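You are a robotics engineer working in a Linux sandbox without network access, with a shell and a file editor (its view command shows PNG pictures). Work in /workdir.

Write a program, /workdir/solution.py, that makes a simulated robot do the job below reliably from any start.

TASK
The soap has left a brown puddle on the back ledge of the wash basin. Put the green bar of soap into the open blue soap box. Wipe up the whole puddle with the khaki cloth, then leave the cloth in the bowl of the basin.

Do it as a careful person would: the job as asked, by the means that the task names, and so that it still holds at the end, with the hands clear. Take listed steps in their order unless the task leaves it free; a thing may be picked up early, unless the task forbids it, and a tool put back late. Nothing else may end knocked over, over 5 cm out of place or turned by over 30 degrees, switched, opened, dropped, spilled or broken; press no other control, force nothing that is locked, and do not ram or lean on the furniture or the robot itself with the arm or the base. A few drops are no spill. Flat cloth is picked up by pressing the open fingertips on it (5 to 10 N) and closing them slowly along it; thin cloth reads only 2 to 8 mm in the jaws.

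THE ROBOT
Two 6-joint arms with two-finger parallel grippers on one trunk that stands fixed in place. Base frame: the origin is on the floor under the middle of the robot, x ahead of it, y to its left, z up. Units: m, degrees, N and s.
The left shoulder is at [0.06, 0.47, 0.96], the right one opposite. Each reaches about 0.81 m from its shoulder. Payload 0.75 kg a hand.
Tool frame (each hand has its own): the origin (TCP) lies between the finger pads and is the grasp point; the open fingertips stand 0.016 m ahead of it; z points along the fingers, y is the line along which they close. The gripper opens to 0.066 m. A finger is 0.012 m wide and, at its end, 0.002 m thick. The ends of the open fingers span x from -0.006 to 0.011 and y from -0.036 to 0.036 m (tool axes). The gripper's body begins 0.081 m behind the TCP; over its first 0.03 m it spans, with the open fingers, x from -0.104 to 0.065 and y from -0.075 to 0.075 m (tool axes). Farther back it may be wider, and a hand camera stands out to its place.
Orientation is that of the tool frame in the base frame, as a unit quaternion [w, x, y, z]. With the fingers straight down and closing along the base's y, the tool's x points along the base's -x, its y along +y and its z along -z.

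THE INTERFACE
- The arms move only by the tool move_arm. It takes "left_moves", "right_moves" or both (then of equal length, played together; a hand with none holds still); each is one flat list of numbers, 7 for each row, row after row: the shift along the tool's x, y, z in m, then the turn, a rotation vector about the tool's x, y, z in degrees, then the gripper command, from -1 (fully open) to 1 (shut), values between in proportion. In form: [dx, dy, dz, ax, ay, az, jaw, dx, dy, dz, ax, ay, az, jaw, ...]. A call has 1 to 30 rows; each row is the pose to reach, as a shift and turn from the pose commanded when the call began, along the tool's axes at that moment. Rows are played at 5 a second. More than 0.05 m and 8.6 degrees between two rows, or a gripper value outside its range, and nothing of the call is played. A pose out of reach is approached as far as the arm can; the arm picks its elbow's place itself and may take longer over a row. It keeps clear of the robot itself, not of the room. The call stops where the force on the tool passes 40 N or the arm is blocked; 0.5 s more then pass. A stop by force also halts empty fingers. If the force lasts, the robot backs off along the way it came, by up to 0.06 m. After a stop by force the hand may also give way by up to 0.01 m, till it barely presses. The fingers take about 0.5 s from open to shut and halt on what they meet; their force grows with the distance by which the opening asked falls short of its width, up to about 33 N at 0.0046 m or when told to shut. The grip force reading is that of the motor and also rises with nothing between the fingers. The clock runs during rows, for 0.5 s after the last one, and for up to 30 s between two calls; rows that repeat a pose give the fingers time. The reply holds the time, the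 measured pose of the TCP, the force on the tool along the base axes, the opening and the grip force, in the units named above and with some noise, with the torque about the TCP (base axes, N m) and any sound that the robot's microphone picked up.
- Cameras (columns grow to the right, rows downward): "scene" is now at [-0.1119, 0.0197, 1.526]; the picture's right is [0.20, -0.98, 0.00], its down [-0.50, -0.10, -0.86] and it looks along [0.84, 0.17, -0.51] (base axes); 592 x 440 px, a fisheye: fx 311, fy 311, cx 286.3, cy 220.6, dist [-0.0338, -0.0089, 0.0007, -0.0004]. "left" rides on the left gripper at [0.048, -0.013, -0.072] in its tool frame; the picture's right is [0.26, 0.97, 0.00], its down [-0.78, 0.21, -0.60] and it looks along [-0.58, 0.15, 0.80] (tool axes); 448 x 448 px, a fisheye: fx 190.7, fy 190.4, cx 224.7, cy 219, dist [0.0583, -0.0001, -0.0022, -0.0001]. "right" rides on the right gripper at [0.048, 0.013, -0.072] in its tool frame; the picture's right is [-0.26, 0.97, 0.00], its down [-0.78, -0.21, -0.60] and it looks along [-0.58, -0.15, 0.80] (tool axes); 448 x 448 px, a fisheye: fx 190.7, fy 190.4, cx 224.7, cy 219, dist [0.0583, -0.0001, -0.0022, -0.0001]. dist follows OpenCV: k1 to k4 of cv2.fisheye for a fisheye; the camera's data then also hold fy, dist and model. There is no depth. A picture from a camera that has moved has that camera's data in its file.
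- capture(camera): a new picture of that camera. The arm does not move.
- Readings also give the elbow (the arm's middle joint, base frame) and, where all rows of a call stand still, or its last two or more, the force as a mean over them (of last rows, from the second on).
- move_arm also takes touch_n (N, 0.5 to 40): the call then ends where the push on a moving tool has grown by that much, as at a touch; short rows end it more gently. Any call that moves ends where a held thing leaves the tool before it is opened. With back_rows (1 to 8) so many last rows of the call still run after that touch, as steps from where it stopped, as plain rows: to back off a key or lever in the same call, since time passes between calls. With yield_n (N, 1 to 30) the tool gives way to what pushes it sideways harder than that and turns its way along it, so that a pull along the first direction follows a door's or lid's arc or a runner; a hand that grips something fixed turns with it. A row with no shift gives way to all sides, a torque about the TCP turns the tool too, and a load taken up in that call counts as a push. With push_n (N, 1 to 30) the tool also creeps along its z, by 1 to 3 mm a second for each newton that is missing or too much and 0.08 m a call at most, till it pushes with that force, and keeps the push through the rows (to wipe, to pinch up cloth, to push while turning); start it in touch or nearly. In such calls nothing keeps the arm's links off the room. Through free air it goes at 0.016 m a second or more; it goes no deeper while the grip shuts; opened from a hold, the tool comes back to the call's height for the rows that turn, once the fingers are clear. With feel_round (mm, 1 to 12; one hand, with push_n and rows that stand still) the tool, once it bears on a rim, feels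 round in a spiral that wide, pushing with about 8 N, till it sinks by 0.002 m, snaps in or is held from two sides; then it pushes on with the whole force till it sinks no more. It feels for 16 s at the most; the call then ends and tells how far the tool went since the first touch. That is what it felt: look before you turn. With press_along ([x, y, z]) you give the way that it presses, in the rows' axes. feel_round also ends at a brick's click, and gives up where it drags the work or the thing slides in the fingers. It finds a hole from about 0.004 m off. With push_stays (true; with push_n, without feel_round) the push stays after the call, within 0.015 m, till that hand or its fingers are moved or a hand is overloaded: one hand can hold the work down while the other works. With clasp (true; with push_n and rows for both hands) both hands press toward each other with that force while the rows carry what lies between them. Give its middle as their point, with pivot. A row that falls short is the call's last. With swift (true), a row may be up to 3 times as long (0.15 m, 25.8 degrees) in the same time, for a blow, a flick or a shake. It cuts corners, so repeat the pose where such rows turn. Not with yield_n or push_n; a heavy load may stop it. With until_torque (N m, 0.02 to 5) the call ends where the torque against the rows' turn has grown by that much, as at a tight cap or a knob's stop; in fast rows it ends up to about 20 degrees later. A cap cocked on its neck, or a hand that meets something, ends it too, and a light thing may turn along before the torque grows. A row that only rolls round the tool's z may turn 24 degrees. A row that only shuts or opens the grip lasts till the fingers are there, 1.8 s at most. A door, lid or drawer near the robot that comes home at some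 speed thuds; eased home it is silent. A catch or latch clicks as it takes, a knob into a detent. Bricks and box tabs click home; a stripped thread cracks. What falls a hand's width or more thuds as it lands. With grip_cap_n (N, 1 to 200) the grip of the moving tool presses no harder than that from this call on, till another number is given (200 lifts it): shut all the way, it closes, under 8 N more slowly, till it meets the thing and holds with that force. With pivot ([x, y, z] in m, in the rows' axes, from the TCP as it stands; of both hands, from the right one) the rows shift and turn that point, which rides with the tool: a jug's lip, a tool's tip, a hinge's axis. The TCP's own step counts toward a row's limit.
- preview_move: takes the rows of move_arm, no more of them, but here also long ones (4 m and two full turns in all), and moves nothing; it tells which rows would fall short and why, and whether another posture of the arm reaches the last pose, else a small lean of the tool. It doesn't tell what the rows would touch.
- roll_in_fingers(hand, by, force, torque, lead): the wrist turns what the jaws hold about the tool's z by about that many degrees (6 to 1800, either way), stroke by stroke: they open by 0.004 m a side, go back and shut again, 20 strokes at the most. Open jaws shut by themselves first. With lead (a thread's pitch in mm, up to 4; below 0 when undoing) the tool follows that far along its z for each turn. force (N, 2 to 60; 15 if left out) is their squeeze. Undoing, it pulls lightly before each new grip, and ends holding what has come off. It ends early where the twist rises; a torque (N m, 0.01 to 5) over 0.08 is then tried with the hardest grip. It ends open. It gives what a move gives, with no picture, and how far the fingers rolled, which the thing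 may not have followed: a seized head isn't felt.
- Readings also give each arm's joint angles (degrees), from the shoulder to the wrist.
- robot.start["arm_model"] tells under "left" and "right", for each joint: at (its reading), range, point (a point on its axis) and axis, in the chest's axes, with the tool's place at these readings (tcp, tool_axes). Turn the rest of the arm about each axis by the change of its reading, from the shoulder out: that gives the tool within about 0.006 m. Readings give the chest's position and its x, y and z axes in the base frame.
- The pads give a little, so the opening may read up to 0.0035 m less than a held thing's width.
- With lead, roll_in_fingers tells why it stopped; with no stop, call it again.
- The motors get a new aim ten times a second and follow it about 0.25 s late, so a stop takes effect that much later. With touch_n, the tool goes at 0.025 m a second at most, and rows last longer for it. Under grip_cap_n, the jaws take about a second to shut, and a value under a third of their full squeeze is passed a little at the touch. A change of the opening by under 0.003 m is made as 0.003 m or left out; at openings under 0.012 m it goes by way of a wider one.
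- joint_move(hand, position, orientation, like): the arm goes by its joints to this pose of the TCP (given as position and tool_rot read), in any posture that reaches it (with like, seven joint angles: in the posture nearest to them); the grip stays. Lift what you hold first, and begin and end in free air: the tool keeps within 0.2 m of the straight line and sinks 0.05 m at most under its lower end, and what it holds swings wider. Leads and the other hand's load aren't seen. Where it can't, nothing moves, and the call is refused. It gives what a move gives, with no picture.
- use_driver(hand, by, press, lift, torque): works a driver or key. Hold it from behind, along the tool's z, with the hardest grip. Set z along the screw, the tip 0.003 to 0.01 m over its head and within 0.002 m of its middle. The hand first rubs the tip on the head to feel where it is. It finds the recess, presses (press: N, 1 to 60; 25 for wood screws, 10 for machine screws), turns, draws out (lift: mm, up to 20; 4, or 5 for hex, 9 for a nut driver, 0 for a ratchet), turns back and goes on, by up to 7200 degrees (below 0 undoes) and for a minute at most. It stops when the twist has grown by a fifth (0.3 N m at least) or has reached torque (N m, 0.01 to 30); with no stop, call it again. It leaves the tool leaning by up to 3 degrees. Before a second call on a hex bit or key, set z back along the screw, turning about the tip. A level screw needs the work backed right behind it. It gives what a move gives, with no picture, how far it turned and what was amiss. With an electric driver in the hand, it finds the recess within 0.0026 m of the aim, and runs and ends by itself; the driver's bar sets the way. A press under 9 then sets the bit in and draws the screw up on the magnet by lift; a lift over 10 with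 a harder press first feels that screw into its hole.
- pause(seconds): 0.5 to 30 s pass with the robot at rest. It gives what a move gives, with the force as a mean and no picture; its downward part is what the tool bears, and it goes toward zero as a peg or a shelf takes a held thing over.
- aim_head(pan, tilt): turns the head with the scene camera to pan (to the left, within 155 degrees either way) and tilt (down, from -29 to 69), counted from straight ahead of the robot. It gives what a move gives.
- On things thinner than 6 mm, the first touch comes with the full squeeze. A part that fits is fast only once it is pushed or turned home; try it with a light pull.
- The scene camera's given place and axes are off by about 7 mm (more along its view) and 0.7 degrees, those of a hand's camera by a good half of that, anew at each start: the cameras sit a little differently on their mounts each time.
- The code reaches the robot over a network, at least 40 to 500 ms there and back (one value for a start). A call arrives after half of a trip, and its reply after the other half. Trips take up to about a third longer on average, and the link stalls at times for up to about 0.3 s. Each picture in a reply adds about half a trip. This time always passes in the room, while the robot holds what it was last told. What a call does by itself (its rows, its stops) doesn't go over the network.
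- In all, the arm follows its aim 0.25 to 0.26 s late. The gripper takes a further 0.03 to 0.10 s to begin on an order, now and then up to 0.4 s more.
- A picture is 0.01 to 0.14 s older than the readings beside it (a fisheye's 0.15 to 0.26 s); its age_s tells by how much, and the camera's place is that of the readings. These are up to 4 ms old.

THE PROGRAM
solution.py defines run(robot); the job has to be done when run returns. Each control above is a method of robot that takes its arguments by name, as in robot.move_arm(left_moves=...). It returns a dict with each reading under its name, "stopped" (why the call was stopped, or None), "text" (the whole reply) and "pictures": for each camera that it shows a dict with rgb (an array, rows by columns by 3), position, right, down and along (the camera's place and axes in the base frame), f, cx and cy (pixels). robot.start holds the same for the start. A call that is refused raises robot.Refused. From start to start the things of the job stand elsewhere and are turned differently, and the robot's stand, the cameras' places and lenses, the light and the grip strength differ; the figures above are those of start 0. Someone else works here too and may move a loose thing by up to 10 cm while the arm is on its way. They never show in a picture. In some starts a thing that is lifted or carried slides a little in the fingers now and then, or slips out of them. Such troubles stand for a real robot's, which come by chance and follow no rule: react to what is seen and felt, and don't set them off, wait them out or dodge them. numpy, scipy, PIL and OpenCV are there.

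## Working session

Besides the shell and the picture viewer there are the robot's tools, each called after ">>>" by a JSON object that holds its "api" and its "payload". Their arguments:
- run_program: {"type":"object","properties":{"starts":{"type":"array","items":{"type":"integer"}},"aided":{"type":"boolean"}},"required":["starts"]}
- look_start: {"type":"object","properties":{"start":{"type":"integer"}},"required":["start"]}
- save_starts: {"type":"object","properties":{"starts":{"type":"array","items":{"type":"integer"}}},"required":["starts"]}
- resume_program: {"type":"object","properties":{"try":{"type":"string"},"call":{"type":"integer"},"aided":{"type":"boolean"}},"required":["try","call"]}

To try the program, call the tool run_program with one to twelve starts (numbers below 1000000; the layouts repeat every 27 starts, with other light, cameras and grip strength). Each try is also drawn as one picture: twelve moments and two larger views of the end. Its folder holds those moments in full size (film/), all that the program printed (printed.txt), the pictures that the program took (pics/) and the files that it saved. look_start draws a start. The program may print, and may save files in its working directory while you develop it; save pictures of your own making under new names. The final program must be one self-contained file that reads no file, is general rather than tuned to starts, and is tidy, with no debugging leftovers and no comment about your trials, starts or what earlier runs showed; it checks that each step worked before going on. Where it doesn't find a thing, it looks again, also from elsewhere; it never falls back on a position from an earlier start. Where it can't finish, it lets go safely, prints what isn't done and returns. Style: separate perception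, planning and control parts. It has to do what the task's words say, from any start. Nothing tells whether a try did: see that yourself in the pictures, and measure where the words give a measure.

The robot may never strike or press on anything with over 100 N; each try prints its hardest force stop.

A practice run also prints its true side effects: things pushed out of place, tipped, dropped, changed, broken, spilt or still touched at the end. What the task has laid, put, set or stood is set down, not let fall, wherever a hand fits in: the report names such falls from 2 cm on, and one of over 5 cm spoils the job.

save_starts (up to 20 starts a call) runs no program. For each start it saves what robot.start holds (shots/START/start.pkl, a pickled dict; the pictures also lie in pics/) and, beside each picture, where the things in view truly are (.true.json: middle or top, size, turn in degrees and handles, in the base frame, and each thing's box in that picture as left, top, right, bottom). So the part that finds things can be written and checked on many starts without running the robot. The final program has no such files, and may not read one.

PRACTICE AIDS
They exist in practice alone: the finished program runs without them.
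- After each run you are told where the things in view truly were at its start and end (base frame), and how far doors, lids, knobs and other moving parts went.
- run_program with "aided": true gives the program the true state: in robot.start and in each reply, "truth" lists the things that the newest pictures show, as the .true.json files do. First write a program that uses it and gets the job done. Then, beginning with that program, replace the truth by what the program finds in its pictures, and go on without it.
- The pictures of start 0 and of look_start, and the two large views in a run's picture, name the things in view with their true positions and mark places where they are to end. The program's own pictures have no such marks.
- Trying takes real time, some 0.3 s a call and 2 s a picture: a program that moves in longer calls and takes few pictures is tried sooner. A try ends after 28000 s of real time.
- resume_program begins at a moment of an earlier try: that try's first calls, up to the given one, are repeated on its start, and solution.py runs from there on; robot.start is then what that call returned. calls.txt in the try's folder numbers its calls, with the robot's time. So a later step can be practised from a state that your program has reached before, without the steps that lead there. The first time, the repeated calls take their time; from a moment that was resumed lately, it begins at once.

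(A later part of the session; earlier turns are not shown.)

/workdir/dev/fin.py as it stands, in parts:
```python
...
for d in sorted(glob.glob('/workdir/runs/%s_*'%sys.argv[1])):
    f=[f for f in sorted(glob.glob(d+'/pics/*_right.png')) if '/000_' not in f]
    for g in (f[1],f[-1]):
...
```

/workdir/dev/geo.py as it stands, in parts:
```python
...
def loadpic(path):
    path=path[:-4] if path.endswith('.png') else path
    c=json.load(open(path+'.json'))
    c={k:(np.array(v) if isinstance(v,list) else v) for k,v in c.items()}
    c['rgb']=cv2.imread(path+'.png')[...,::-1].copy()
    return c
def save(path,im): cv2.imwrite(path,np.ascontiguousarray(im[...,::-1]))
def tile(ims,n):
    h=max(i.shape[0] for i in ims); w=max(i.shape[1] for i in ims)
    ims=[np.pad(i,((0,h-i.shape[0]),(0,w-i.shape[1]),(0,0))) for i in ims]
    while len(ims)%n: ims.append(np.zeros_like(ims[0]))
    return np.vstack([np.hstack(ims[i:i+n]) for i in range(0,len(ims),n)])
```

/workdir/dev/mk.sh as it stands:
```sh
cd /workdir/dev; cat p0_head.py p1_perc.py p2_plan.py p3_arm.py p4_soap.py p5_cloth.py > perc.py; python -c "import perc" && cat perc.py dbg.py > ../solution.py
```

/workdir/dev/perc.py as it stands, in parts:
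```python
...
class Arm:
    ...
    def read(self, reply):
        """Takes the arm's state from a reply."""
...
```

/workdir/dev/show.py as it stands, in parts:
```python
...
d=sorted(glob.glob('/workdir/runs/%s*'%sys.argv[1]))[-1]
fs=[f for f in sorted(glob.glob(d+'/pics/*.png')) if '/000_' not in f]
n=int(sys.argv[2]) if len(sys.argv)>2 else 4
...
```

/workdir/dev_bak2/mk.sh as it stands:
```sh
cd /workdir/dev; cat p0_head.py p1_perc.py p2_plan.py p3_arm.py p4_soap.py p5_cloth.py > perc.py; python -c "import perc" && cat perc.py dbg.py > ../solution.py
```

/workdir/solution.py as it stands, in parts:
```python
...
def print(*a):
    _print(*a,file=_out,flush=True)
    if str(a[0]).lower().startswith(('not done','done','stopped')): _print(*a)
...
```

View /workdir/dev/a.png

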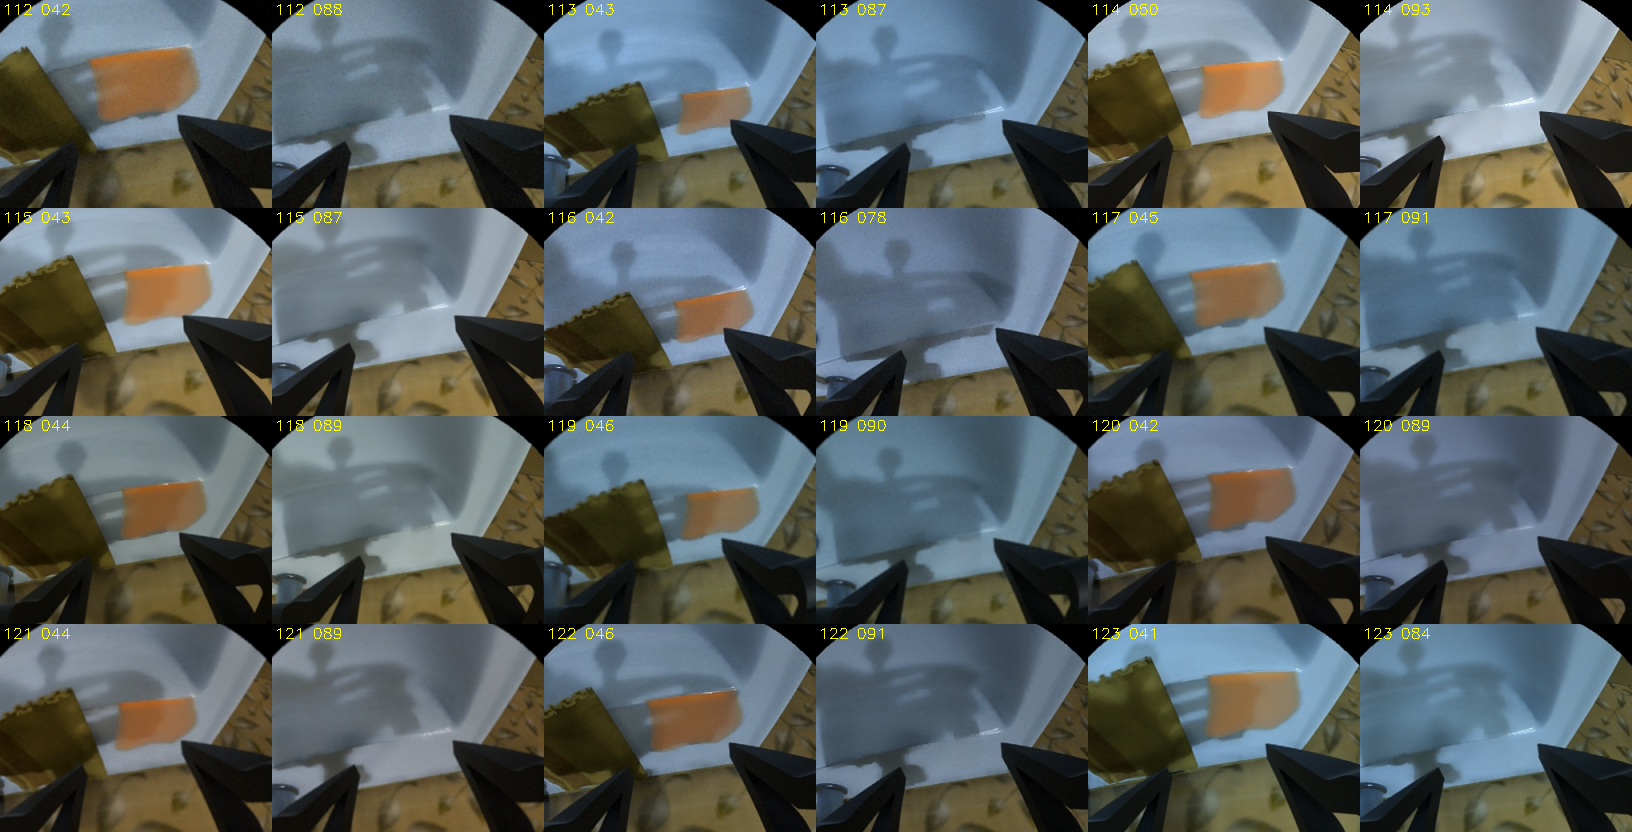

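View /workdir/runs/019_start116/film.png

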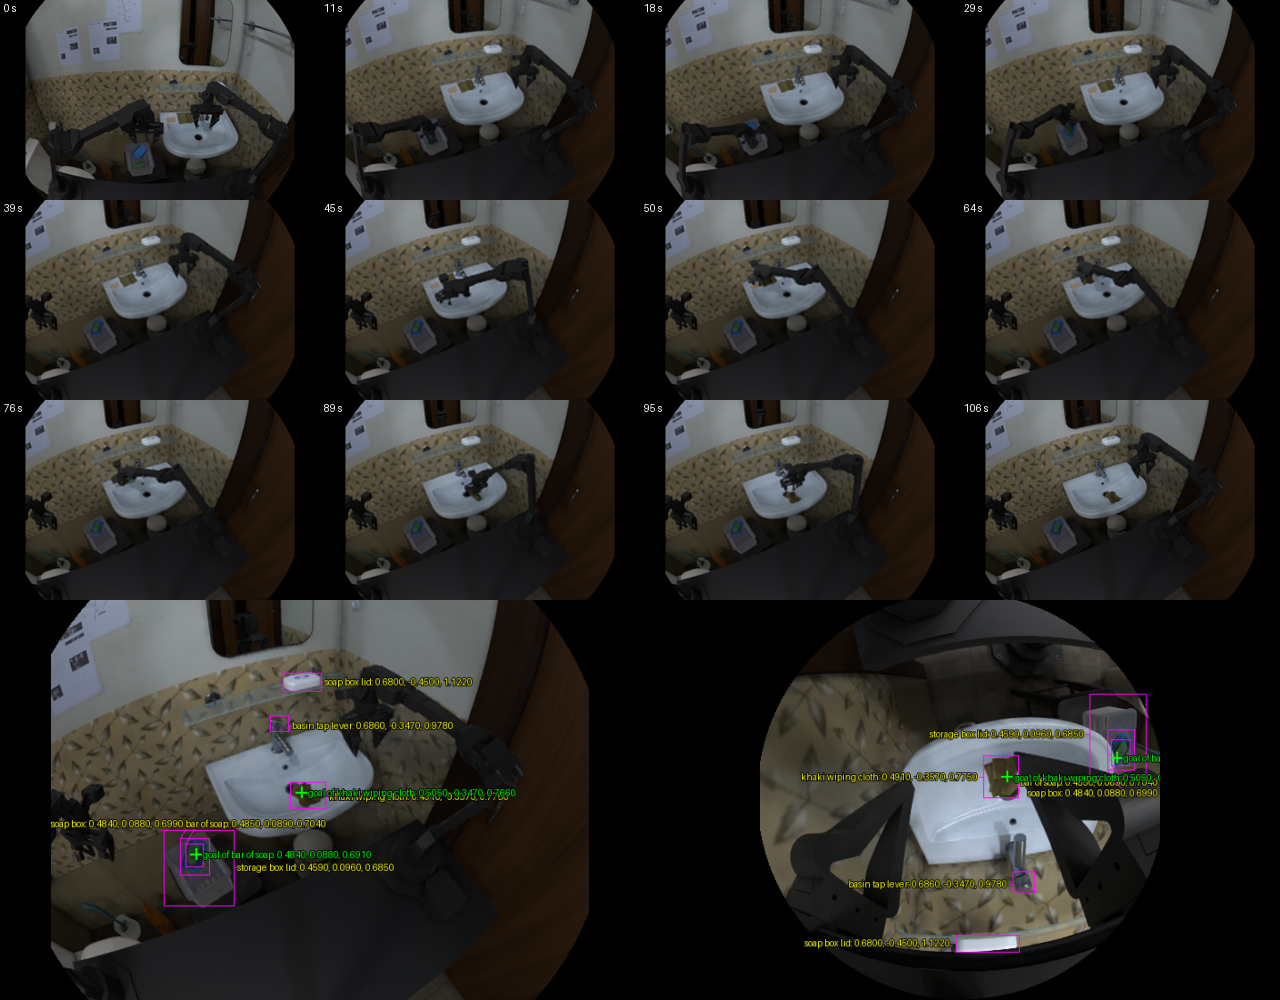

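```bash
cd /workdir/dev; md5sum final_v2.py ../solution.py; sh mk.sh; md5sum perc.py
```

```text
46ee1f9014de48e15459d6fbf40116bf  final_v2.py
46ee1f9014de48e15459d6fbf40116bf  ../solution.py
46ee1f9014de48e15459d6fbf40116bf  perc.py
```

>>> {"api": "run_program", "payload": {"starts": [116], "aided": true}}

```text
start 116: the program ran to its end; ended at 110 s after 68 calls; force stops 1, the hardest at 40 N; side effects: none; picture: runs/020_start116/film.png
truly, at the start (base frame, m): bar of soap middle [0.373, 0.093, 0.701], turned 100.0 degrees; blue soap box top [0.485, 0.09, 0.691], turned 147.0 degrees; khaki wiping cloth middle [0.671, -0.247, 0.854], its own corners [[0.607, -0.287, 0.854], [0.62, -0.31, 0.852], [0.625, -0.304, 0.858], [0.613, -0.285, 0.853]], 28% lying open; wash basin top [0.505, -0.347, 0.766], turned -90.0 degrees; basin tap lever middle [0.686, -0.347, 0.978], turned to 0.0 degrees (shut 0.0, open 90.0); soap box lid middle [0.68, -0.45, 1.122], turned -90.0 degrees; storage box lid middle [0.459, 0.096, 0.685], turned -79.0 degrees; soap box middle [0.485, 0.09, 0.699], turned 147.0 degrees
truly, at the end (base frame, m): bar of soap middle [0.485, 0.088, 0.704], turned 148.0 degrees; blue soap box top [0.484, 0.088, 0.691], turned 147.0 degrees; khaki wiping cloth middle [0.489, -0.359, 0.776], its own corners [[0.424, -0.388, 0.792], [0.488, -0.356, 0.762], [0.442, -0.406, 0.783], [0.432, -0.39, 0.783]], 21% lying open; wash basin top [0.505, -0.347, 0.766], turned -90.0 degrees; soap box lid middle [0.68, -0.45, 1.122], turned -90.0 degrees; basin tap lever middle [0.686, -0.347, 0.978], turned to 0.0 degrees (shut 0.0, open 90.0); storage box lid middle [0.459, 0.096, 0.685], turned -78.0 degrees; soap box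 middle [0.484, 0.088, 0.699], turned 147.0 degrees
truly, parts that move: basin tap lever turns from 0 (shut) to 90 (open) degrees: 0 at the start, 0 to 0 on the way, 0 at the end; peg jaw turns from 0 (shut) to 14 (open) degrees: -0 at the start, -0 to -0 on the way, -0 at the end; peg jaw turns from 0 (shut) to 14 (open) degrees: -0 at the start, -0 to -0 on the way, -0 at the end; peg jaw turns from 0 (shut) to 14 (open) degrees: -0 at the start, -0 to -0 on the way, -0 at the end; peg jaw turns from 0 (shut) to 14 (open) degrees: -0 at the start, -0 to -0 on the way, -0 at the end; peg jaw turns from 0 (shut) to 14 (open) degrees: -0 at the start, -0 to -0 on the way, -0 at the end; peg jaw turns from 0 (shut) to 14 (open) degrees: -0 at the start, -0 to -0 on the way, -0 at the end; peg jaw turns from 0 (shut) to 14 (open) degrees: -0 at the start, -0 to -0 on the way, -0 at the end
Done.
```

```bash
cd /workdir/dev; cp final_v2.py ../solution.py; sed -n '/head_chart/,/lay_in_bowl/p' ../runs/020_start116/dbg.txt | sed 's/soap\[.*//' | tr -s ' ' | cut -c1-330; python - <<'P'
import glob,re,numpy as np
R=[]
for f in sorted(glob.glob('/workdir/runs/0[12]*/dbg.txt')):
    S=[]
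    for l in open(f):
        m=re.search(r'slide +r n ?\d+ p\[(.*?)\].*F\[(.*?)\]',l)
        if m: S.append((np.array(m[1].split(),float),np.array(m[2].split(),float)))
    if len(S)>=3: R.append((round(max(np.linalg.norm(F) for p,F in S)),f[14:26],max(p[0] for p,F in S)))
print(sorted(R,reverse=True)[:14], len(R))
P
```

```text
 29 head_chart/scene_of/scene cap scene 
 puddle -> [ 0.6173 -0.164 ] [ 0.6713 -0.1015]
 plan_route -> 3 to [ 0.6319 -0.1634 0.9014] clear 0.037
 30 41.0 move/travel r n 2 p[ 0.3106 -0.4424 1.0822] o0.0661 F[11 1 7] 
 31 45.6 move/travel r n20 p[ 0.4591 -0.1587 0.8918] o0.0661 F[ -9 -11 1] 
 32 48.1 move/travel r n10 p[ 0.6332 -0.1634 0.8992] o0.0661 F[-22 -12 -1] 
 33 find_puddle/chart/hand cap right 
 mount_error -> [ 8.2 -3. -14.8]
 camera_roll -> [ 3.7 -0.1 0. ]
 plan_route -> 1 to [ 0.6319 -0.1634 0.9014] clear 0.037
 34 49.3 move/travel r n 2 p[ 0.6325 -0.1635 0.9008] o0.0661 F[-21 -15 -1] 
 35 run/find_puddle/hand cap right 
 mount_error -> [ 3.1 -0.7 -3.6]
 aligned_basin -> [ 0.7482 -0.3274 0.85 ] yaw -1 edges True True roll now -0.0
 puddle -> [ 0.628 -0.1604] [ 0.6974 -0.0859]
 36 find_cloth/chart/hand cap right 
 37 50.9 pinch/set_opening r n 3 p[ 0.6328 -0.1631 0.9011] o0.0580 F[-6 -5 2] 
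 plan_pinch -> [ 0.6642 -0.218 0.8694] yaw 174 z [ 0.56 -0.06 -0.83] clear 0.013 cloth [ 0.6244 -0.3127] [ 0.7706 -0.1772] 137
 plan_route -> 1 to [ 0.6642 -0.218 0.9014] clear 0.022
 38 52.6 move/travel r n 5 p[ 0.6651 -0.2217 0.9011] o0.0580 F[-24 -14 -1] 
 39 pinch/chart/hand cap right 
 mount_error -> [ 3.1 -0.7 -3.4]
 plan_pinch -> [ 0.6682 -0.218 0.8694] yaw 174 z [ 0.56 -0.06 -0.83] clear 0.012 cloth [ 0.6184 -0.3105] [ 0.7582 -0.1765] 160
 40 54.3 move/travel r n 3 p[ 0.6679 -0.2162 0.8879] o0.0580 F[-24 -13 0] 
 41 55.6 move/travel r n 4 p[ 0.6703 -0.2161 0.8776] o0.0580 F[20 12 10] 
 42 58.2 pinch/press r n10 p[ 0.6715 -0.2155 0.8775] o0.0580 F[18 11 11] {'push_n': 7} 
 43 63.1 pinch/set_opening r n18 p[ 0.6719 -0.2149 0.8774] o0.0062 F[-1 1 12] {'push_n': 7} 
 44 64.9 move/travel r n 6 p[ 0.6705 -0.2161 0.892 ] o0.0059 F[-13 -8 -6] 
 45 65.9 move/travel r n 2 p[ 0.6714 -0.2145 0.8909] o0.0059 F[28 16 0] 
 46 67.0 move/travel r n 3 p[ 0.6712 -0.2151 0.901 ] o0.0059 F[24 14 -1] 
 plan_route -> 1 to [ 0.6598 -0.1826 0.8893] clear 0.023
 47 69.2 move/travel r n 8 p[ 0.6595 -0.1843 0.8902] o0.0059 F[22 13 -4] 
 48 71.0 move/travel r n 6 p[ 0.6614 -0.1824 0.8787] o0.0059 F[-6 -3 6] 
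 49 72.6 wipe/press r n 5 p[ 0.6627 -0.1819 0.8784] o0.0059 F[1 1 8] {'push_n': 5} 
 50 75.3 wipe/slide r n11 p[ 0.6686 -0.0827 0.8781] o0.0059 F[-20 -20 8] {'push_n': 5} 
 51 78.3 wipe/slide r n12 p[ 0.6707 -0.1726 0.8773] o0.0059 F[16 15 10] {'push_n': 5} 
 52 81.5 wipe/slide r n11 p[ 0.6765 -0.0806 0.8929] o0.0059 F[4 2 2] {'push_n': 5} stopped in row 11 (right hand): the force on the tool passed its limit at 40 N (the readings are fro
 53 82.5 move/travel r n 2 p[ 0.6765 -0.0819 0.8997] o0.0059 F[2 2 0] 
 plan_route -> 1 to [ 0.6611 -0.2049 0.9014] clear 0.022
 54 84.7 move/travel r n 8 p[ 0.6622 -0.2019 0.9061] o0.0059 F[25 14 -3] 
 55 inspect_ledge/chart/hand cap right 
 stains -> view 0.98 brown 0.00 cm2
 plan_route -> 1 to [ 0.5811 -0.2043 0.8794] clear 0.033
 56 86.7 move/travel r n 7 p[ 0.5811 -0.2062 0.8845] o0.0059 F[18 11 -4] 
 plan_route -> 1 to [ 0.488 -0.2729 0.835 ] clear 0.035
 57 89.3 move/travel r n10 p[ 0.4887 -0.2735 0.8393] o0.0059 F[12 8 -7] 
 plan_route -> 1 to [ 0.4813 -0.3678 0.819 ] clear 0.031
 58 91.5 move/travel r n 8 p[ 0.4812 -0.3674 0.8212] o0.0059 F[14 7 -6] 
 plan_route -> 1 to [ 0.4918 -0.3379 0.803 ] clear 0.020
 59 92.8 move/travel r n 4 p[ 0.4884 -0.339 0.8006] o0.0059 F[-11 -6 3] 
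 60 95.4 lay_in_bowl/set_opening r n 8 p[ 0.4893 -0.3388 0.8009] o0.0658 F[-10 -6 3] 
[(31, '014_start44/', np.float64(0.6756)), (30, '015_start19/', np.float64(0.6706)), (30, '012_start3/d', np.float64(0.6857)), (29, '020_start116', np.float64(0.6765)), (29, '018_start103', np.float64(0.6729)), (29, '016_start8/d', np.float64(0.6782)), (29, '016_start2/d', np.float64(0.6705)), (29, '014_start56/', np.float64(0.6673)), (29, '014_start49/', np.float64(0.6706)), (28, '016_start9/d', np.float64(0.6701)), (28, '014_start58/', np.float64(0.6712)), (28, '014_start54/', np.float64(0.6645)), (28, '014_start45/', np.float64(0.6762)), (28, '013_start8/d', np.float64(0.6732))] 39
```

```bash
cd /workdir; md5sum solution.py dev/final_v2.py; grep -cE "HACK|dbg|pickle|open\(|truth" solution.py
```

```text
46ee1f9014de48e15459d6fbf40116bf  solution.py
46ee1f9014de48e15459d6fbf40116bf  dev/final_v2.py
0
```

>>> {"api": "run_program", "payload": {"starts": [124,125,126,4021,17388,52290,231457,480113,703846,918275]}}

```text
start 124: the program ran to its end; ended at 136 s after 71 calls; force stops 0; side effects: none; picture: runs/021_start124/film.png
truly, at the start (base frame, m): bar of soap middle [0.33, 0.037, 0.701], turned -79.0 degrees; blue soap box top [0.468, 0.123, 0.693], turned -86.0 degrees; khaki wiping cloth middle [0.621, -0.247, 0.854], its own corners [[0.557, -0.287, 0.854], [0.57, -0.31, 0.852], [0.575, -0.304, 0.858], [0.563, -0.285, 0.853]], 28% lying open; wash basin top [0.455, -0.347, 0.766], turned -90.0 degrees; basin tap lever middle [0.636, -0.347, 0.978], turned to 0.0 degrees (shut 0.0, open 90.0); soap box lid middle [0.63, -0.45, 1.122], turned -90.0 degrees; storage box lid middle [0.409, 0.096, 0.685], turned -79.0 degrees; soap box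 middle [0.468, 0.123, 0.701], turned -86.0 degrees; storage box middle [0.409, 0.096, 0.622], turned -79.0 degrees; clothes peg middle [0.352, 0.131, 0.569], turned 8.0 degrees
truly, at the end (base frame, m): bar of soap middle [0.47, 0.122, 0.706], turned -86.0 degrees; blue soap box top [0.47, 0.123, 0.693], turned -85.0 degrees; khaki wiping cloth middle [0.441, -0.382, 0.776], its own corners [[0.383, -0.422, 0.79], [0.411, -0.357, 0.77], [0.382, -0.406, 0.787], [0.388, -0.41, 0.785]], 21% lying open; wash basin top [0.455, -0.347, 0.766], turned -90.0 degrees; soap box lid middle [0.63, -0.45, 1.122], turned -90.0 degrees; basin tap lever middle [0.636, -0.347, 0.978], turned to 0.0 degrees (shut 0.0, open 90.0); storage box lid middle [0.409, 0.095, 0.685], turned -78.0 degrees; soap box middle [0.47, 0.123, 0.701], turned -85.0 degrees
truly, parts that move: basin tap lever turns from 0 (shut) to 90 (open) degrees: 0 at the start, 0 to 0 on the way, 0 at the end; peg jaw turns from 0 (shut) to 14 (open) degrees: -0 at the start, -0 to -0 on the way, -0 at the end; peg jaw turns from 0 (shut) to 14 (open) degrees: -0 at the start, -0 to -0 on the way, -0 at the end; peg jaw turns from 0 (shut) to 14 (open) degrees: -0 at the start, -0 to -0 on the way, -0 at the end; peg jaw turns from 0 (shut) to 14 (open) degrees: -0 at the start, -0 to -0 on the way, -0 at the end; peg jaw turns from 0 (shut) to 14 (open) degrees: -0 at the start, -0 to -0 on the way, -0 at the end; peg jaw turns from 0 (shut) to 14 (open) degrees: -0 at the start, -0 to -0 on the way, -0 at the end; peg jaw turns from 0 (shut) to 14 (open) degrees: -0 at the start, -0 to -0 on the way, -0 at the end
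Done.

start 125: the program ran to its end; ended at 128 s after 71 calls; force stops 0; side effects: none; picture: runs/021_start125/film.png
truly, at the start (base frame, m): bar of soap middle [0.383, 0.06, 0.701], turned -89.0 degrees; blue soap box top [0.493, 0.102, 0.691], turned -57.0 degrees; khaki wiping cloth middle [0.671, -0.247, 0.854], its own corners [[0.607, -0.287, 0.854], [0.62, -0.31, 0.852], [0.625, -0.304, 0.858], [0.613, -0.285, 0.853]], 28% lying open; wash basin top [0.505, -0.347, 0.766], turned -90.0 degrees; basin tap lever middle [0.686, -0.347, 0.978], turned to 0.0 degrees (shut 0.0, open 90.0); soap box lid middle [0.68, -0.45, 1.122], turned -90.0 degrees; storage box lid middle [0.459, 0.096, 0.685], turned -79.0 degrees; soap box middle [0.493, 0.102, 0.699], turned -57.0 degrees
truly, at the end (base frame, m): bar of soap middle [0.496, 0.102, 0.704], turned -56.0 degrees; blue soap box top [0.498, 0.102, 0.691], turned -57.0 degrees; khaki wiping cloth middle [0.503, -0.36, 0.776], its own corners [[0.446, -0.416, 0.779], [0.49, -0.344, 0.761], [0.463, -0.387, 0.773], [0.443, -0.371, 0.775]], 13% lying open; wash basin top [0.505, -0.347, 0.766], turned -90.0 degrees; soap box lid middle [0.68, -0.45, 1.122], turned -90.0 degrees; basin tap lever middle [0.686, -0.347, 0.978], turned to 0.0 degrees (shut 0.0, open 90.0); storage box lid middle [0.463, 0.095, 0.685], turned -78.0 degrees; soap box middle [0.498, 0.102, 0.699], turned -57.0 degrees
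truly, parts that move: basin tap lever turns from 0 (shut) to 90 (open) degrees: 0 at the start, 0 to 0 on the way, 0 at the end; peg jaw turns from 0 (shut) to 14 (open) degrees: -0 at the start, -0 to -0 on the way, -0 at the end; peg jaw turns from 0 (shut) to 14 (open) degrees: -0 at the start, -0 to -0 on the way, -0 at the end; peg jaw turns from 0 (shut) to 14 (open) degrees: -0 at the start, -0 to -0 on the way, -0 at the end; peg jaw turns from 0 (shut) to 14 (open) degrees: -0 at the start, -0 to -0 on the way, -0 at the end; peg jaw turns from 0 (shut) to 14 (open) degrees: -0 at the start, -0 to -0 on the way, -0 at the end; peg jaw turns from 0 (shut) to 14 (open) degrees: -0 at the start, -0 to -0 on the way, -0 at the end; peg jaw turns from 0 (shut) to 14 (open) degrees: -0 at the start, -0 to -0 on the way, -0 at the end
Done.

start 126: the program ran to its end; ended at 134 s after 73 calls; force stops 0; side effects: none; picture: runs/021_start126/film.png
truly, at the start (base frame, m): bar of soap middle [0.418, 0.121, 0.701], turned -153.0 degrees; blue soap box top [0.52, 0.1, 0.691], turned -90.0 degrees; khaki wiping cloth middle [0.671, -0.247, 0.854], its own corners [[0.607, -0.287, 0.854], [0.619, -0.31, 0.852], [0.625, -0.304, 0.858], [0.613, -0.285, 0.853]], 28% lying open; wash basin top [0.505, -0.347, 0.766], turned -90.0 degrees; storage box lid middle [0.459, 0.096, 0.685], turned -79.0 degrees; basin tap lever middle [0.686, -0.347, 0.978], turned to 0.0 degrees (shut 0.0, open 90.0); soap box middle [0.52, 0.1, 0.699], turned -90.0 degrees; soap box lid middle [0.68, -0.45, 1.122], turned -90.0 degrees; storage box middle [0.459, 0.096, 0.622], turned -79.0 degrees; clothes peg middle [0.409, 0.108, 0.569], turned 15.0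 degrees; clothes peg middle [0.402, 0.131, 0.569], turned 8.0 degrees; peg jaw middle [0.412, 0.115, 0.569], turned to -0.0 degrees (shut 0.0, open 14.0); peg jaw middle [0.405, 0.137, 0.569], turned to -0.0 degrees (shut 0.0, open 14.0); peg jaw middle [0.42, 0.092, 0.569], turned to -0.0 degrees (shut 0.0, open 14.0); clothes peg middle [0.417, 0.085, 0.569], turned 13.0 degrees; peg jaw middle [0.419, 0.067, 0.569], turned to -0.0 degrees (shut 0.0, open 14.0)
truly, at the end (base frame, m): bar of soap middle [0.519, 0.099, 0.704], turned -86.0 degrees; blue soap box top [0.513, 0.102, 0.691], turned -90.0 degrees; khaki wiping cloth middle [0.491, -0.366, 0.776], its own corners [[0.426, -0.395, 0.791], [0.483, -0.333, 0.763], [0.444, -0.412, 0.783], [0.435, -0.402, 0.783]], 20% lying open; wash basin top [0.505, -0.347, 0.766], turned -90.0 degrees; soap box lid middle [0.68, -0.45, 1.122], turned -90.0 degrees; basin tap lever middle [0.686, -0.347, 0.978], turned to 0.0 degrees (shut 0.0, open 90.0); storage box lid middle [0.459, 0.096, 0.685], turned -79.0 degrees; soap box middle [0.513, 0.102, 0.699], turned -90.0 degrees
truly, parts that move: basin tap lever turns from 0 (shut) to 90 (open) degrees: 0 at the start, 0 to 0 on the way, 0 at the end; peg jaw turns from 0 (shut) to 14 (open) degrees: -0 at the start, -0 to -0 on the way, -0 at the end; peg jaw turns from 0 (shut) to 14 (open) degrees: -0 at the start, -0 to -0 on the way, -0 at the end; peg jaw turns from 0 (shut) to 14 (open) degrees: -0 at the start, -0 to -0 on the way, -0 at the end; peg jaw turns from 0 (shut) to 14 (open) degrees: -0 at the start, -0 to -0 on the way, -0 at the end; peg jaw turns from 0 (shut) to 14 (open) degrees: -0 at the start, -0 to -0 on the way, -0 at the end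; peg jaw turns from 0 (shut) to 14 (open) degrees: -0 at the start, -0 to -0 on the way, -0 at the end; peg jaw turns from 0 (shut) to 14 (open) degrees: -0 at the start, -0 to -0 on the way, -0 at the end
Done.

start 4021: the program ran to its end; ended at 123 s after 75 calls; force stops 0; side effects: none; picture: runs/021_start4021/film.png
truly, at the start (base frame, m): bar of soap middle [0.404, 0.033, 0.701], turned 36.0 degrees; blue soap box top [0.511, 0.107, 0.691], turned -105.0 degrees; khaki wiping cloth middle [0.671, -0.247, 0.854], its own corners [[0.607, -0.287, 0.854], [0.619, -0.31, 0.852], [0.625, -0.304, 0.858], [0.613, -0.285, 0.853]], 28% lying open; wash basin top [0.505, -0.347, 0.766], turned -90.0 degrees; storage box lid middle [0.459, 0.096, 0.685], turned -79.0 degrees; soap box middle [0.511, 0.107, 0.699], turned -105.0 degrees; basin tap lever middle [0.686, -0.347, 0.978], turned to 0.0 degrees (shut 0.0, open 90.0); soap box lid middle [0.68, -0.45, 1.122], turned -90.0 degrees; storage box middle [0.459, 0.096, 0.622], turned -79.0 degrees
truly, at the end (base frame, m): bar of soap middle [0.51, 0.107, 0.704], turned 77.0 degrees; blue soap box top [0.51, 0.107, 0.691], turned -105.0 degrees; khaki wiping cloth middle [0.498, -0.354, 0.776], its own corners [[0.439, -0.411, 0.781], [0.521, -0.347, 0.758], [0.494, -0.357, 0.763], [0.46, -0.407, 0.774]], 20% lying open; wash basin top [0.505, -0.347, 0.766], turned -90.0 degrees; soap box lid middle [0.68, -0.45, 1.122], turned -90.0 degrees; basin tap lever middle [0.686, -0.347, 0.978], turned to 0.0 degrees (shut 0.0, open 90.0); storage box lid middle [0.458, 0.096, 0.685], turned -79.0 degrees; soap box middle [0.51, 0.107, 0.699], turned -105.0 degrees
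truly, parts that move: basin tap lever turns from 0 (shut) to 90 (open) degrees: 0 at the start, 0 to 0 on the way, 0 at the end; peg jaw turns from 0 (shut) to 14 (open) degrees: -0 at the start, -0 to -0 on the way, -0 at the end; peg jaw turns from 0 (shut) to 14 (open) degrees: -0 at the start, -0 to -0 on the way, -0 at the end; peg jaw turns from 0 (shut) to 14 (open) degrees: -0 at the start, -0 to -0 on the way, -0 at the end; peg jaw turns from 0 (shut) to 14 (open) degrees: -0 at the start, -0 to -0 on the way, -0 at the end; peg jaw turns from 0 (shut) to 14 (open) degrees: -0 at the start, -0 to -0 on the way, -0 at the end; peg jaw turns from 0 (shut) to 14 (open) degrees: -0 at the start, -0 to -0 on the way, -0 at the end; peg jaw turns from 0 (shut) to 14 (open) degrees: -0 at the start, -0 to -0 on the way, -0 at the end
Done.

start 17388: the program ran to its end; ended at 122 s after 72 calls; force stops 0; side effects: none; picture: runs/021_start17388/film.png
truly, at the start (base frame, m): bar of soap middle [0.39, 0.043, 0.702], turned 152.0 degrees; blue soap box top [0.526, 0.109, 0.693], turned -100.0 degrees; khaki wiping cloth middle [0.671, -0.247, 0.854], its own corners [[0.607, -0.287, 0.854], [0.62, -0.31, 0.852], [0.625, -0.304, 0.858], [0.613, -0.285, 0.853]], 28% lying open; wash basin top [0.505, -0.347, 0.766], turned -90.0 degrees; storage box lid middle [0.459, 0.096, 0.685], turned -79.0 degrees; basin tap lever middle [0.686, -0.347, 0.978], turned to 0.0 degrees (shut 0.0, open 90.0); soap box middle [0.526, 0.109, 0.701], turned -100.0 degrees; soap box lid middle [0.68, -0.45, 1.122], turned -90.0 degrees; storage box middle [0.459, 0.096, 0.622], turned -79.0 degrees; clothes peg middle [0.416, 0.061, 0.569], turned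 11.0 degrees; clothes peg middle [0.417, 0.086, 0.569], turned 13.0 degrees; peg jaw middle [0.42, 0.092, 0.569], turned to -0.0 degrees (shut 0.0, open 14.0); clothes peg middle [0.409, 0.109, 0.569], turned 15.0 degrees; peg jaw middle [0.427, 0.044, 0.569], turned to -0.0 degrees (shut 0.0, open 14.0); clothes peg middle [0.424, 0.038, 0.569], turned 9.0 degrees
truly, at the end (base frame, m): bar of soap middle [0.524, 0.11, 0.706], turned 82.0 degrees; blue soap box top [0.523, 0.11, 0.693], turned -99.0 degrees; khaki wiping cloth middle [0.483, -0.366, 0.778], its own corners [[0.433, -0.424, 0.793], [0.464, -0.323, 0.8], [0.437, -0.351, 0.778], [0.437, -0.42, 0.786]], 18% lying open; wash basin top [0.505, -0.347, 0.766], turned -90.0 degrees; soap box lid middle [0.68, -0.45, 1.122], turned -90.0 degrees; basin tap lever middle [0.686, -0.347, 0.978], turned to 0.0 degrees (shut 0.0, open 90.0); storage box lid middle [0.459, 0.096, 0.685], turned -78.0 degrees; soap box middle [0.523, 0.11, 0.701], turned -99.0 degrees
truly, parts that move: basin tap lever turns from 0 (shut) to 90 (open) degrees: 0 at the start, 0 to 0 on the way, 0 at the end; peg jaw turns from 0 (shut) to 14 (open) degrees: -0 at the start, -0 to -0 on the way, -0 at the end; peg jaw turns from 0 (shut) to 14 (open) degrees: -0 at the start, -0 to -0 on the way, -0 at the end; peg jaw turns from 0 (shut) to 14 (open) degrees: -0 at the start, -0 to -0 on the way, -0 at the end; peg jaw turns from 0 (shut) to 14 (open) degrees: -0 at the start, -0 to -0 on the way, -0 at the end; peg jaw turns from 0 (shut) to 14 (open) degrees: -0 at the start, -0 to -0 on the way, -0 at the end; peg jaw turns from 0 (shut) to 14 (open) degrees: -0 at the start, -0 to -0 on the way, -0 at the end; peg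 jaw turns from 0 (shut) to 14 (open) degrees: -0 at the start, -0 to -0 on the way, -0 at the end
Done.

start 52290: the program ran to its end; ended at 153 s after 72 calls; force stops 0; side effects: none; picture: runs/021_start52290/film.png
truly, at the start (base frame, m): bar of soap middle [0.418, 0.121, 0.701], turned -152.0 degrees; blue soap box top [0.519, 0.1, 0.691], turned -90.0 degrees; khaki wiping cloth middle [0.671, -0.247, 0.854], its own corners [[0.607, -0.287, 0.854], [0.62, -0.31, 0.852], [0.625, -0.304, 0.858], [0.613, -0.285, 0.853]], 28% lying open; wash basin top [0.505, -0.347, 0.766], turned -90.0 degrees; basin tap lever middle [0.686, -0.347, 0.978], turned to 0.0 degrees (shut 0.0, open 90.0); soap box lid middle [0.68, -0.45, 1.122], turned -90.0 degrees; storage box lid middle [0.459, 0.096, 0.685], turned -79.0 degrees; soap box middle [0.519, 0.1, 0.699], turned -90.0 degrees
truly, at the end (base frame, m): bar of soap middle [0.519, 0.097, 0.704], turned -88.0 degrees; blue soap box top [0.516, 0.101, 0.691], turned -89.0 degrees; khaki wiping cloth middle [0.49, -0.359, 0.777], its own corners [[0.427, -0.365, 0.787], [0.445, -0.395, 0.777], [0.458, -0.381, 0.773], [0.44, -0.367, 0.778]], 14% lying open; wash basin top [0.505, -0.347, 0.766], turned -90.0 degrees; soap box lid middle [0.68, -0.45, 1.122], turned -90.0 degrees; basin tap lever middle [0.686, -0.347, 0.978], turned to 0.0 degrees (shut 0.0, open 90.0); storage box lid middle [0.459, 0.096, 0.685], turned -78.0 degrees; soap box middle [0.516, 0.101, 0.699], turned -89.0 degrees
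truly, parts that move: basin tap lever turns from 0 (shut) to 90 (open) degrees: 0 at the start, 0 to 0 on the way, 0 at the end; peg jaw turns from 0 (shut) to 14 (open) degrees: -0 at the start, -0 to -0 on the way, -0 at the end; peg jaw turns from 0 (shut) to 14 (open) degrees: -0 at the start, -0 to -0 on the way, -0 at the end; peg jaw turns from 0 (shut) to 14 (open) degrees: -0 at the start, -0 to -0 on the way, -0 at the end; peg jaw turns from 0 (shut) to 14 (open) degrees: -0 at the start, -0 to -0 on the way, -0 at the end; peg jaw turns from 0 (shut) to 14 (open) degrees: -0 at the start, -0 to -0 on the way, -0 at the end; peg jaw turns from 0 (shut) to 14 (open) degrees: -0 at the start, -0 to -0 on the way, -0 at the end; peg jaw turns from 0 (shut) to 14 (open) degrees: -0 at the start, -0 to -0 on the way, -0 at the end
Done.

start 231457: the program ran to its end; ended at 176 s after 85 calls; force stops 0; side effects: none; picture: runs/021_start231457/film.png
truly, at the start (base frame, m): bar of soap middle [0.388, 0.066, 0.701], turned 96.0 degrees; blue soap box top [0.507, 0.087, 0.693], turned -179.0 degrees; khaki wiping cloth middle [0.671, -0.297, 0.854], its own corners [[0.607, -0.337, 0.854], [0.619, -0.36, 0.852], [0.625, -0.354, 0.858], [0.613, -0.335, 0.853]], 28% lying open; wash basin top [0.505, -0.397, 0.766], turned -90.0 degrees; storage box lid middle [0.459, 0.046, 0.685], turned -79.0 degrees; soap box middle [0.507, 0.087, 0.701], turned -179.0 degrees; storage box middle [0.459, 0.046, 0.622], turned -79.0 degrees; basin tap lever middle [0.686, -0.397, 0.978], turned to 0.0 degrees (shut 0.0, open 90.0); soap box lid middle [0.68, -0.5, 1.122], turned -90.0 degrees; clothes peg middle [0.424, -0.013, 0.569],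 turned 9.0 degrees
truly, at the end (base frame, m): bar of soap middle [0.506, 0.084, 0.705], turned -179.0 degrees; blue soap box top [0.507, 0.087, 0.693], turned -179.0 degrees; khaki wiping cloth middle [0.506, -0.426, 0.773], its own corners [[0.447, -0.459, 0.792], [0.461, -0.368, 0.774], [0.472, -0.38, 0.765], [0.44, -0.438, 0.779]], 23% lying open; wash basin top [0.505, -0.397, 0.766], turned -90.0 degrees; soap box lid middle [0.68, -0.5, 1.122], turned -90.0 degrees; basin tap lever middle [0.686, -0.397, 0.978], turned to 0.0 degrees (shut 0.0, open 90.0); soap box middle [0.507, 0.087, 0.701], turned -179.0 degrees
truly, parts that move: basin tap lever turns from 0 (shut) to 90 (open) degrees: 0 at the start, 0 to 0 on the way, 0 at the end; peg jaw turns from 0 (shut) to 14 (open) degrees: -0 at the start, -0 to -0 on the way, -0 at the end; peg jaw turns from 0 (shut) to 14 (open) degrees: -0 at the start, -0 to -0 on the way, -0 at the end; peg jaw turns from 0 (shut) to 14 (open) degrees: -0 at the start, -0 to -0 on the way, -0 at the end; peg jaw turns from 0 (shut) to 14 (open) degrees: -0 at the start, -0 to -0 on the way, -0 at the end; peg jaw turns from 0 (shut) to 14 (open) degrees: -0 at the start, -0 to -0 on the way, -0 at the end; peg jaw turns from 0 (shut) to 14 (open) degrees: -0 at the start, -0 to -0 on the way, -0 at the end; peg jaw turns from 0 (shut) to 14 (open) degrees: -0 at the start, -0 to -0 on the way, -0 at the end
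Done.

start 480113: the program ran to its end; ended at 175 s after 86 calls; force stops 0; side effects: none; picture: runs/021_start480113/film.png
truly, at the start (base frame, m): bar of soap middle [0.336, 0.093, 0.702], turned 5.0 degrees; blue soap box top [0.452, 0.12, 0.691], turned 107.0 degrees; khaki wiping cloth middle [0.621, -0.247, 0.854], its own corners [[0.557, -0.287, 0.854], [0.569, -0.31, 0.852], [0.575, -0.304, 0.858], [0.563, -0.285, 0.853]], 28% lying open; wash basin top [0.455, -0.347, 0.766], turned -90.0 degrees; basin tap lever middle [0.636, -0.347, 0.978], turned to 0.0 degrees (shut 0.0, open 90.0); soap box lid middle [0.63, -0.45, 1.122], turned -90.0 degrees; storage box lid middle [0.409, 0.096, 0.685], turned -79.0 degrees; soap box middle [0.452, 0.12, 0.699], turned 107.0 degrees
truly, at the end (base frame, m): bar of soap middle [0.449, 0.122, 0.704], turned -72.0 degrees; blue soap box top [0.449, 0.119, 0.691], turned 108.0 degrees; khaki wiping cloth middle [0.453, -0.349, 0.774], its own corners [[0.405, -0.419, 0.777], [0.494, -0.379, 0.76], [0.441, -0.416, 0.772], [0.415, -0.413, 0.773]], 22% lying open; wash basin top [0.455, -0.347, 0.766], turned -90.0 degrees; soap box lid middle [0.63, -0.45, 1.122], turned -90.0 degrees; basin tap lever middle [0.636, -0.347, 0.978], turned to 0.0 degrees (shut 0.0, open 90.0); soap box middle [0.449, 0.119, 0.699], turned 108.0 degrees; storage box lid middle [0.409, 0.096, 0.685], turned -79.0 degrees
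truly, parts that move: basin tap lever turns from 0 (shut) to 90 (open) degrees: 0 at the start, 0 to 0 on the way, 0 at the end; peg jaw turns from 0 (shut) to 14 (open) degrees: -0 at the start, -0 to -0 on the way, -0 at the end; peg jaw turns from 0 (shut) to 14 (open) degrees: -0 at the start, -0 to -0 on the way, -0 at the end; peg jaw turns from 0 (shut) to 14 (open) degrees: -0 at the start, -0 to -0 on the way, -0 at the end; peg jaw turns from 0 (shut) to 14 (open) degrees: -0 at the start, -0 to -0 on the way, -0 at the end; peg jaw turns from 0 (shut) to 14 (open) degrees: -0 at the start, -0 to -0 on the way, -0 at the end; peg jaw turns from 0 (shut) to 14 (open) degrees: -0 at the start, -0 to -0 on the way, -0 at the end; peg jaw turns from 0 (shut) to 14 (open) degrees: -0 at the start, -0 to -0 on the way, -0 at the end
Done.

start 703846: the program ran to its end; ended at 141 s after 75 calls; force stops 0; side effects: none; picture: runs/021_start703846/film.png
truly, at the start (base frame, m): bar of soap middle [0.383, 0.114, 0.702], turned 9.0 degrees; blue soap box top [0.499, 0.115, 0.691], turned 84.0 degrees; khaki wiping cloth middle [0.671, -0.247, 0.854], its own corners [[0.607, -0.287, 0.854], [0.62, -0.31, 0.852], [0.625, -0.304, 0.858], [0.613, -0.285, 0.853]], 28% lying open; wash basin top [0.505, -0.347, 0.766], turned -90.0 degrees; basin tap lever middle [0.686, -0.347, 0.978], turned to 0.0 degrees (shut 0.0, open 90.0); soap box lid middle [0.68, -0.45, 1.122], turned -90.0 degrees; storage box lid middle [0.459, 0.096, 0.685], turned -78.0 degrees; soap box middle [0.499, 0.115, 0.699], turned 84.0 degrees
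truly, at the end (base frame, m): bar of soap middle [0.503, 0.115, 0.704], turned 84.0 degrees; blue soap box top [0.503, 0.115, 0.691], turned 83.0 degrees; khaki wiping cloth middle [0.486, -0.373, 0.777], its own corners [[0.421, -0.39, 0.795], [0.486, -0.35, 0.762], [0.431, -0.402, 0.787], [0.427, -0.394, 0.789]], 21% lying open; wash basin top [0.505, -0.347, 0.766], turned -90.0 degrees; soap box lid middle [0.68, -0.45, 1.122], turned -90.0 degrees; basin tap lever middle [0.686, -0.347, 0.978], turned to 0.0 degrees (shut 0.0, open 90.0); storage box lid middle [0.459, 0.096, 0.685], turned -78.0 degrees; soap box middle [0.503, 0.115, 0.699], turned 83.0 degrees
truly, parts that move: basin tap lever turns from 0 (shut) to 90 (open) degrees: 0 at the start, 0 to 0 on the way, 0 at the end; peg jaw turns from 0 (shut) to 14 (open) degrees: -0 at the start, -0 to -0 on the way, -0 at the end; peg jaw turns from 0 (shut) to 14 (open) degrees: -0 at the start, -0 to -0 on the way, -0 at the end; peg jaw turns from 0 (shut) to 14 (open) degrees: -0 at the start, -0 to -0 on the way, -0 at the end; peg jaw turns from 0 (shut) to 14 (open) degrees: -0 at the start, -0 to -0 on the way, -0 at the end; peg jaw turns from 0 (shut) to 14 (open) degrees: -0 at the start, -0 to -0 on the way, -0 at the end; peg jaw turns from 0 (shut) to 14 (open) degrees: -0 at the start, -0 to -0 on the way, -0 at the end; peg jaw turns from 0 (shut) to 14 (open) degrees: -0 at the start, -0 to -0 on the way, -0 at the end
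Done.

start 918275: the program ran to its end; ended at 143 s after 72 calls; force stops 0; side effects: none; picture: runs/021_start918275/film.png
truly, at the start (base frame, m): bar of soap middle [0.32, 0.11, 0.701], turned 97.0 degrees; blue soap box top [0.449, 0.09, 0.691], turned -91.0 degrees; khaki wiping cloth middle [0.621, -0.247, 0.854], its own corners [[0.557, -0.287, 0.854], [0.569, -0.31, 0.852], [0.575, -0.304, 0.858], [0.563, -0.285, 0.853]], 28% lying open; wash basin top [0.455, -0.347, 0.766], turned -90.0 degrees; storage box lid middle [0.409, 0.096, 0.685], turned -78.0 degrees; soap box middle [0.449, 0.09, 0.699], turned -91.0 degrees; basin tap lever middle [0.636, -0.347, 0.978], turned to 0.0 degrees (shut 0.0, open 90.0); soap box lid middle [0.63, -0.45, 1.122], turned -90.0 degrees; storage box middle [0.409, 0.096, 0.622], turned -78.0 degrees; clothes peg middle [0.359, 0.108, 0.569], turned 15.0 degrees; clothes peg middle [0.352, 0.131, 0.569], turned 8.0 degrees; peg jaw middle [0.37, 0.092, 0.569], turned to -0.0 degrees (shut 0.0, open 14.0); clothes peg middle [0.367, 0.085, 0.569], turned 13.0 degrees; clothes peg middle [0.366, 0.061, 0.569], turned 11.0 degrees; clothes peg middle [0.374, 0.037, 0.569], turned 9.0 degrees
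truly, at the end (base frame, m): bar of soap middle [0.45, 0.087, 0.704], turned 91.0 degrees; blue soap box top [0.45, 0.089, 0.691], turned -91.0 degrees; khaki wiping cloth middle [0.444, -0.349, 0.776], its own corners [[0.383, -0.41, 0.787], [0.395, -0.354, 0.774], [0.406, -0.344, 0.771], [0.395, -0.32, 0.775]], 18% lying open; wash basin top [0.455, -0.347, 0.766], turned -90.0 degrees; soap box lid middle [0.63, -0.45, 1.122], turned -90.0 degrees; basin tap lever middle [0.636, -0.347, 0.978], turned to 0.0 degrees (shut 0.0, open 90.0); storage box lid middle [0.409, 0.096, 0.685], turned -78.0 degrees; soap box middle [0.45, 0.089, 0.699], turned -91.0 degrees
truly, parts that move: basin tap lever turns from 0 (shut) to 90 (open) degrees: 0 at the start, 0 to 0 on the way, 0 at the end; peg jaw turns from 0 (shut) to 14 (open) degrees: -0 at the start, -0 to -0 on the way, -0 at the end; peg jaw turns from 0 (shut) to 14 (open) degrees: -0 at the start, -0 to -0 on the way, -0 at the end; peg jaw turns from 0 (shut) to 14 (open) degrees: -0 at the start, -0 to -0 on the way, -0 at the end; peg jaw turns from 0 (shut) to 14 (open) degrees: -0 at the start, -0 to -0 on the way, -0 at the end; peg jaw turns from 0 (shut) to 14 (open) degrees: -0 at the start, -0 to -0 on the way, -0 at the end; peg jaw turns from 0 (shut) to 14 (open) degrees: -0 at the start, -0 to -0 on the way, -0 at the end; peg jaw turns from 0 (shut) to 14 (open) degrees: -0 at the start, -0 to -0 on the way, -0 at the end
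Done.
```

```bash
cd /workdir/dev; md5sum ../solution.py; python - <<'P'
import glob
from geo import *
ims=[]
for d in sorted(glob.glob('/workdir/runs/021_*')):
    f=[f for f in sorted(glob.glob(d+'/pics/*_right.png')) if '/000_' not in f]
    im=loadpic(f[-1])['rgb'][60:280,60:400].astype(np.float32)
    m=im.mean(2,keepdims=True); im=np.clip(m+(im-m)*1.8,0,255).astype(np.uint8)
    im=cv2.resize(im,None,fx=0.8,fy=0.8,interpolation=cv2.INTER_AREA)
    cv2.putText(im,d.split('start')[-1],(2,14),0,0.5,(255,255,0),1); ims.append(im)
save('/workdir/dev/a.png',tile(ims,5))
for d in sorted(glob.glob('/workdir/runs/019_*')+glob.glob('/workdir/runs/021_*')):
    print(d.split('start')[-1],''.join(f.split('_')[-1][0] for f in sorted(glob.glob(d+'/pics/*.png')) if '/000_' not in f),end='; ')
P
```

```text
46ee1f9014de48e15459d6fbf40116bf  ../solution.py
112 slllllllllsrrrrrrr; 113 slllllllllsrrrrrrr; 114 sllllllllllsrrrrrrr; 115 slllllllllsrrrrrrr; 116 slllllllllsrrrrrrr; 117 sllllllllllsrrrrrrr; 118 slllllllllsrrrrrrr; 119 slllllllllsrrrrrrr; 120 slllllllllsrrrrrrr; 121 slllllllllsrrrrrrr; 122 slllllllllsrrrrrrr; 123 slllllllllsrrrrrrr; 124 slllllllllsrrrrrrr; 125 slllllllllsrrrrrrr; 126 slllllllllsrrrrrrr; 17388 slllllllllsrrrrrrr; 231457 slllllllllllllsrrrrrrr; 4021 slllllllllsrrrrrrr; 480113 slllllllllllllsrrrrrrr; 52290 slllllllllsrrrrrrr; 703846 slllllllllsrrrrrrr; 918275 slllllllllsrrrrrrr; 
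```

View /workdir/dev/a.png

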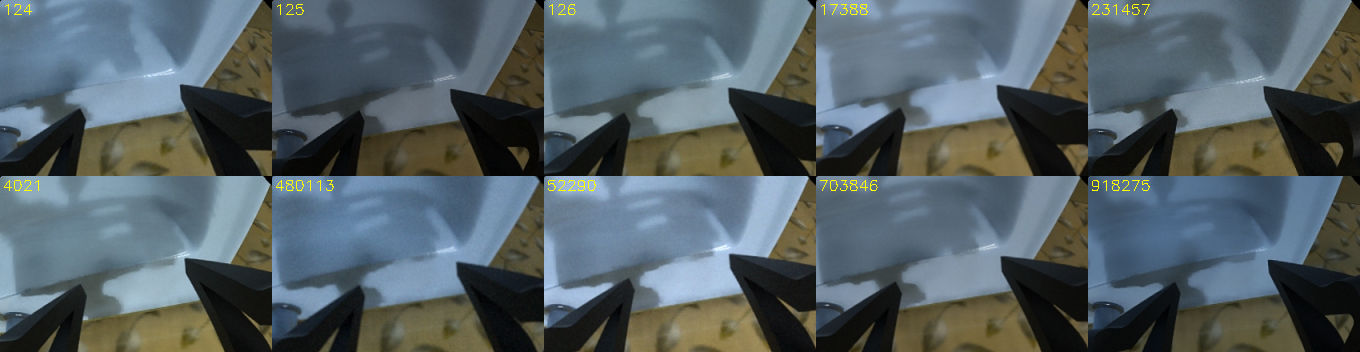

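```bash
cd /workdir/dev; python - <<'P'
import glob
from geo import *
ims=[]
for k in ('231457','480113'):
    d='/workdir/runs/021_start'+k
    f=[f for f in sorted(glob.glob(d+'/pics/*_left.png')) if '/000_' not in f]
    for g in f[3:9]:
        im=cv2.resize(loadpic(g)['rgb'][:340],None,fx=0.55,fy=0.55,interpolation=cv2.INTER_AREA)
        cv2.putText(im,k+' '+g.split('/')[-1][:3],(2,14),0,0.5,(255,255,0),1); ims.append(im)
    print(k,open(d+'/calls.txt').read().replace(' s move_arm','').replace(' s capture','c').replace('\n',';')[:330])
save('/workdir/dev/a.png',tile(ims,6))
P
```

```text
231457 1 2.4;2 4.0 s aim_head;3 4.5c;4 5.2c;5 8.2;6 8.7c;7 12.9;8 13.3c;9 15.4;10 15.8c;11 18.2;12 18.6c;13 22.5;14 25.3;15 27.6;16 29.7;17 31.1;18 32.8;19 33.2c;20 36.1;21 36.5c;22 39.0;23 39.5c;24 41.7;25 42.1c;26 45.5;27 47.7;28 52.6;29 53.1c;30 55.2;31 55.6c;32 58.1;33 60.6;34 62.8;35 63.2c;36 65.6;37 68.0;38 69.5;39 69.9c;40 74.4;
480113 1 2.3;2 3.8 s aim_head;3 4.1c;4 4.8c;5 8.2;6 8.6c;7 11.0;8 11.3c;9 13.3;10 13.7c;11 15.7;12 16.0c;13 19.1;14 21.8;15 25.0;16 27.1;17 28.3;18 30.2;19 30.5c;20 33.3;21 33.6c;22 35.7;23 36.1c;24 38.1;25 39.3;26 39.7c;27 42.7;28 44.8;29 49.2;30 49.5c;31 51.2;32 51.6c;33 53.5;34 56.8;35 59.0;36 59.4c;37 62.4;38 64.7;39 66.1;40 66.5c;
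```

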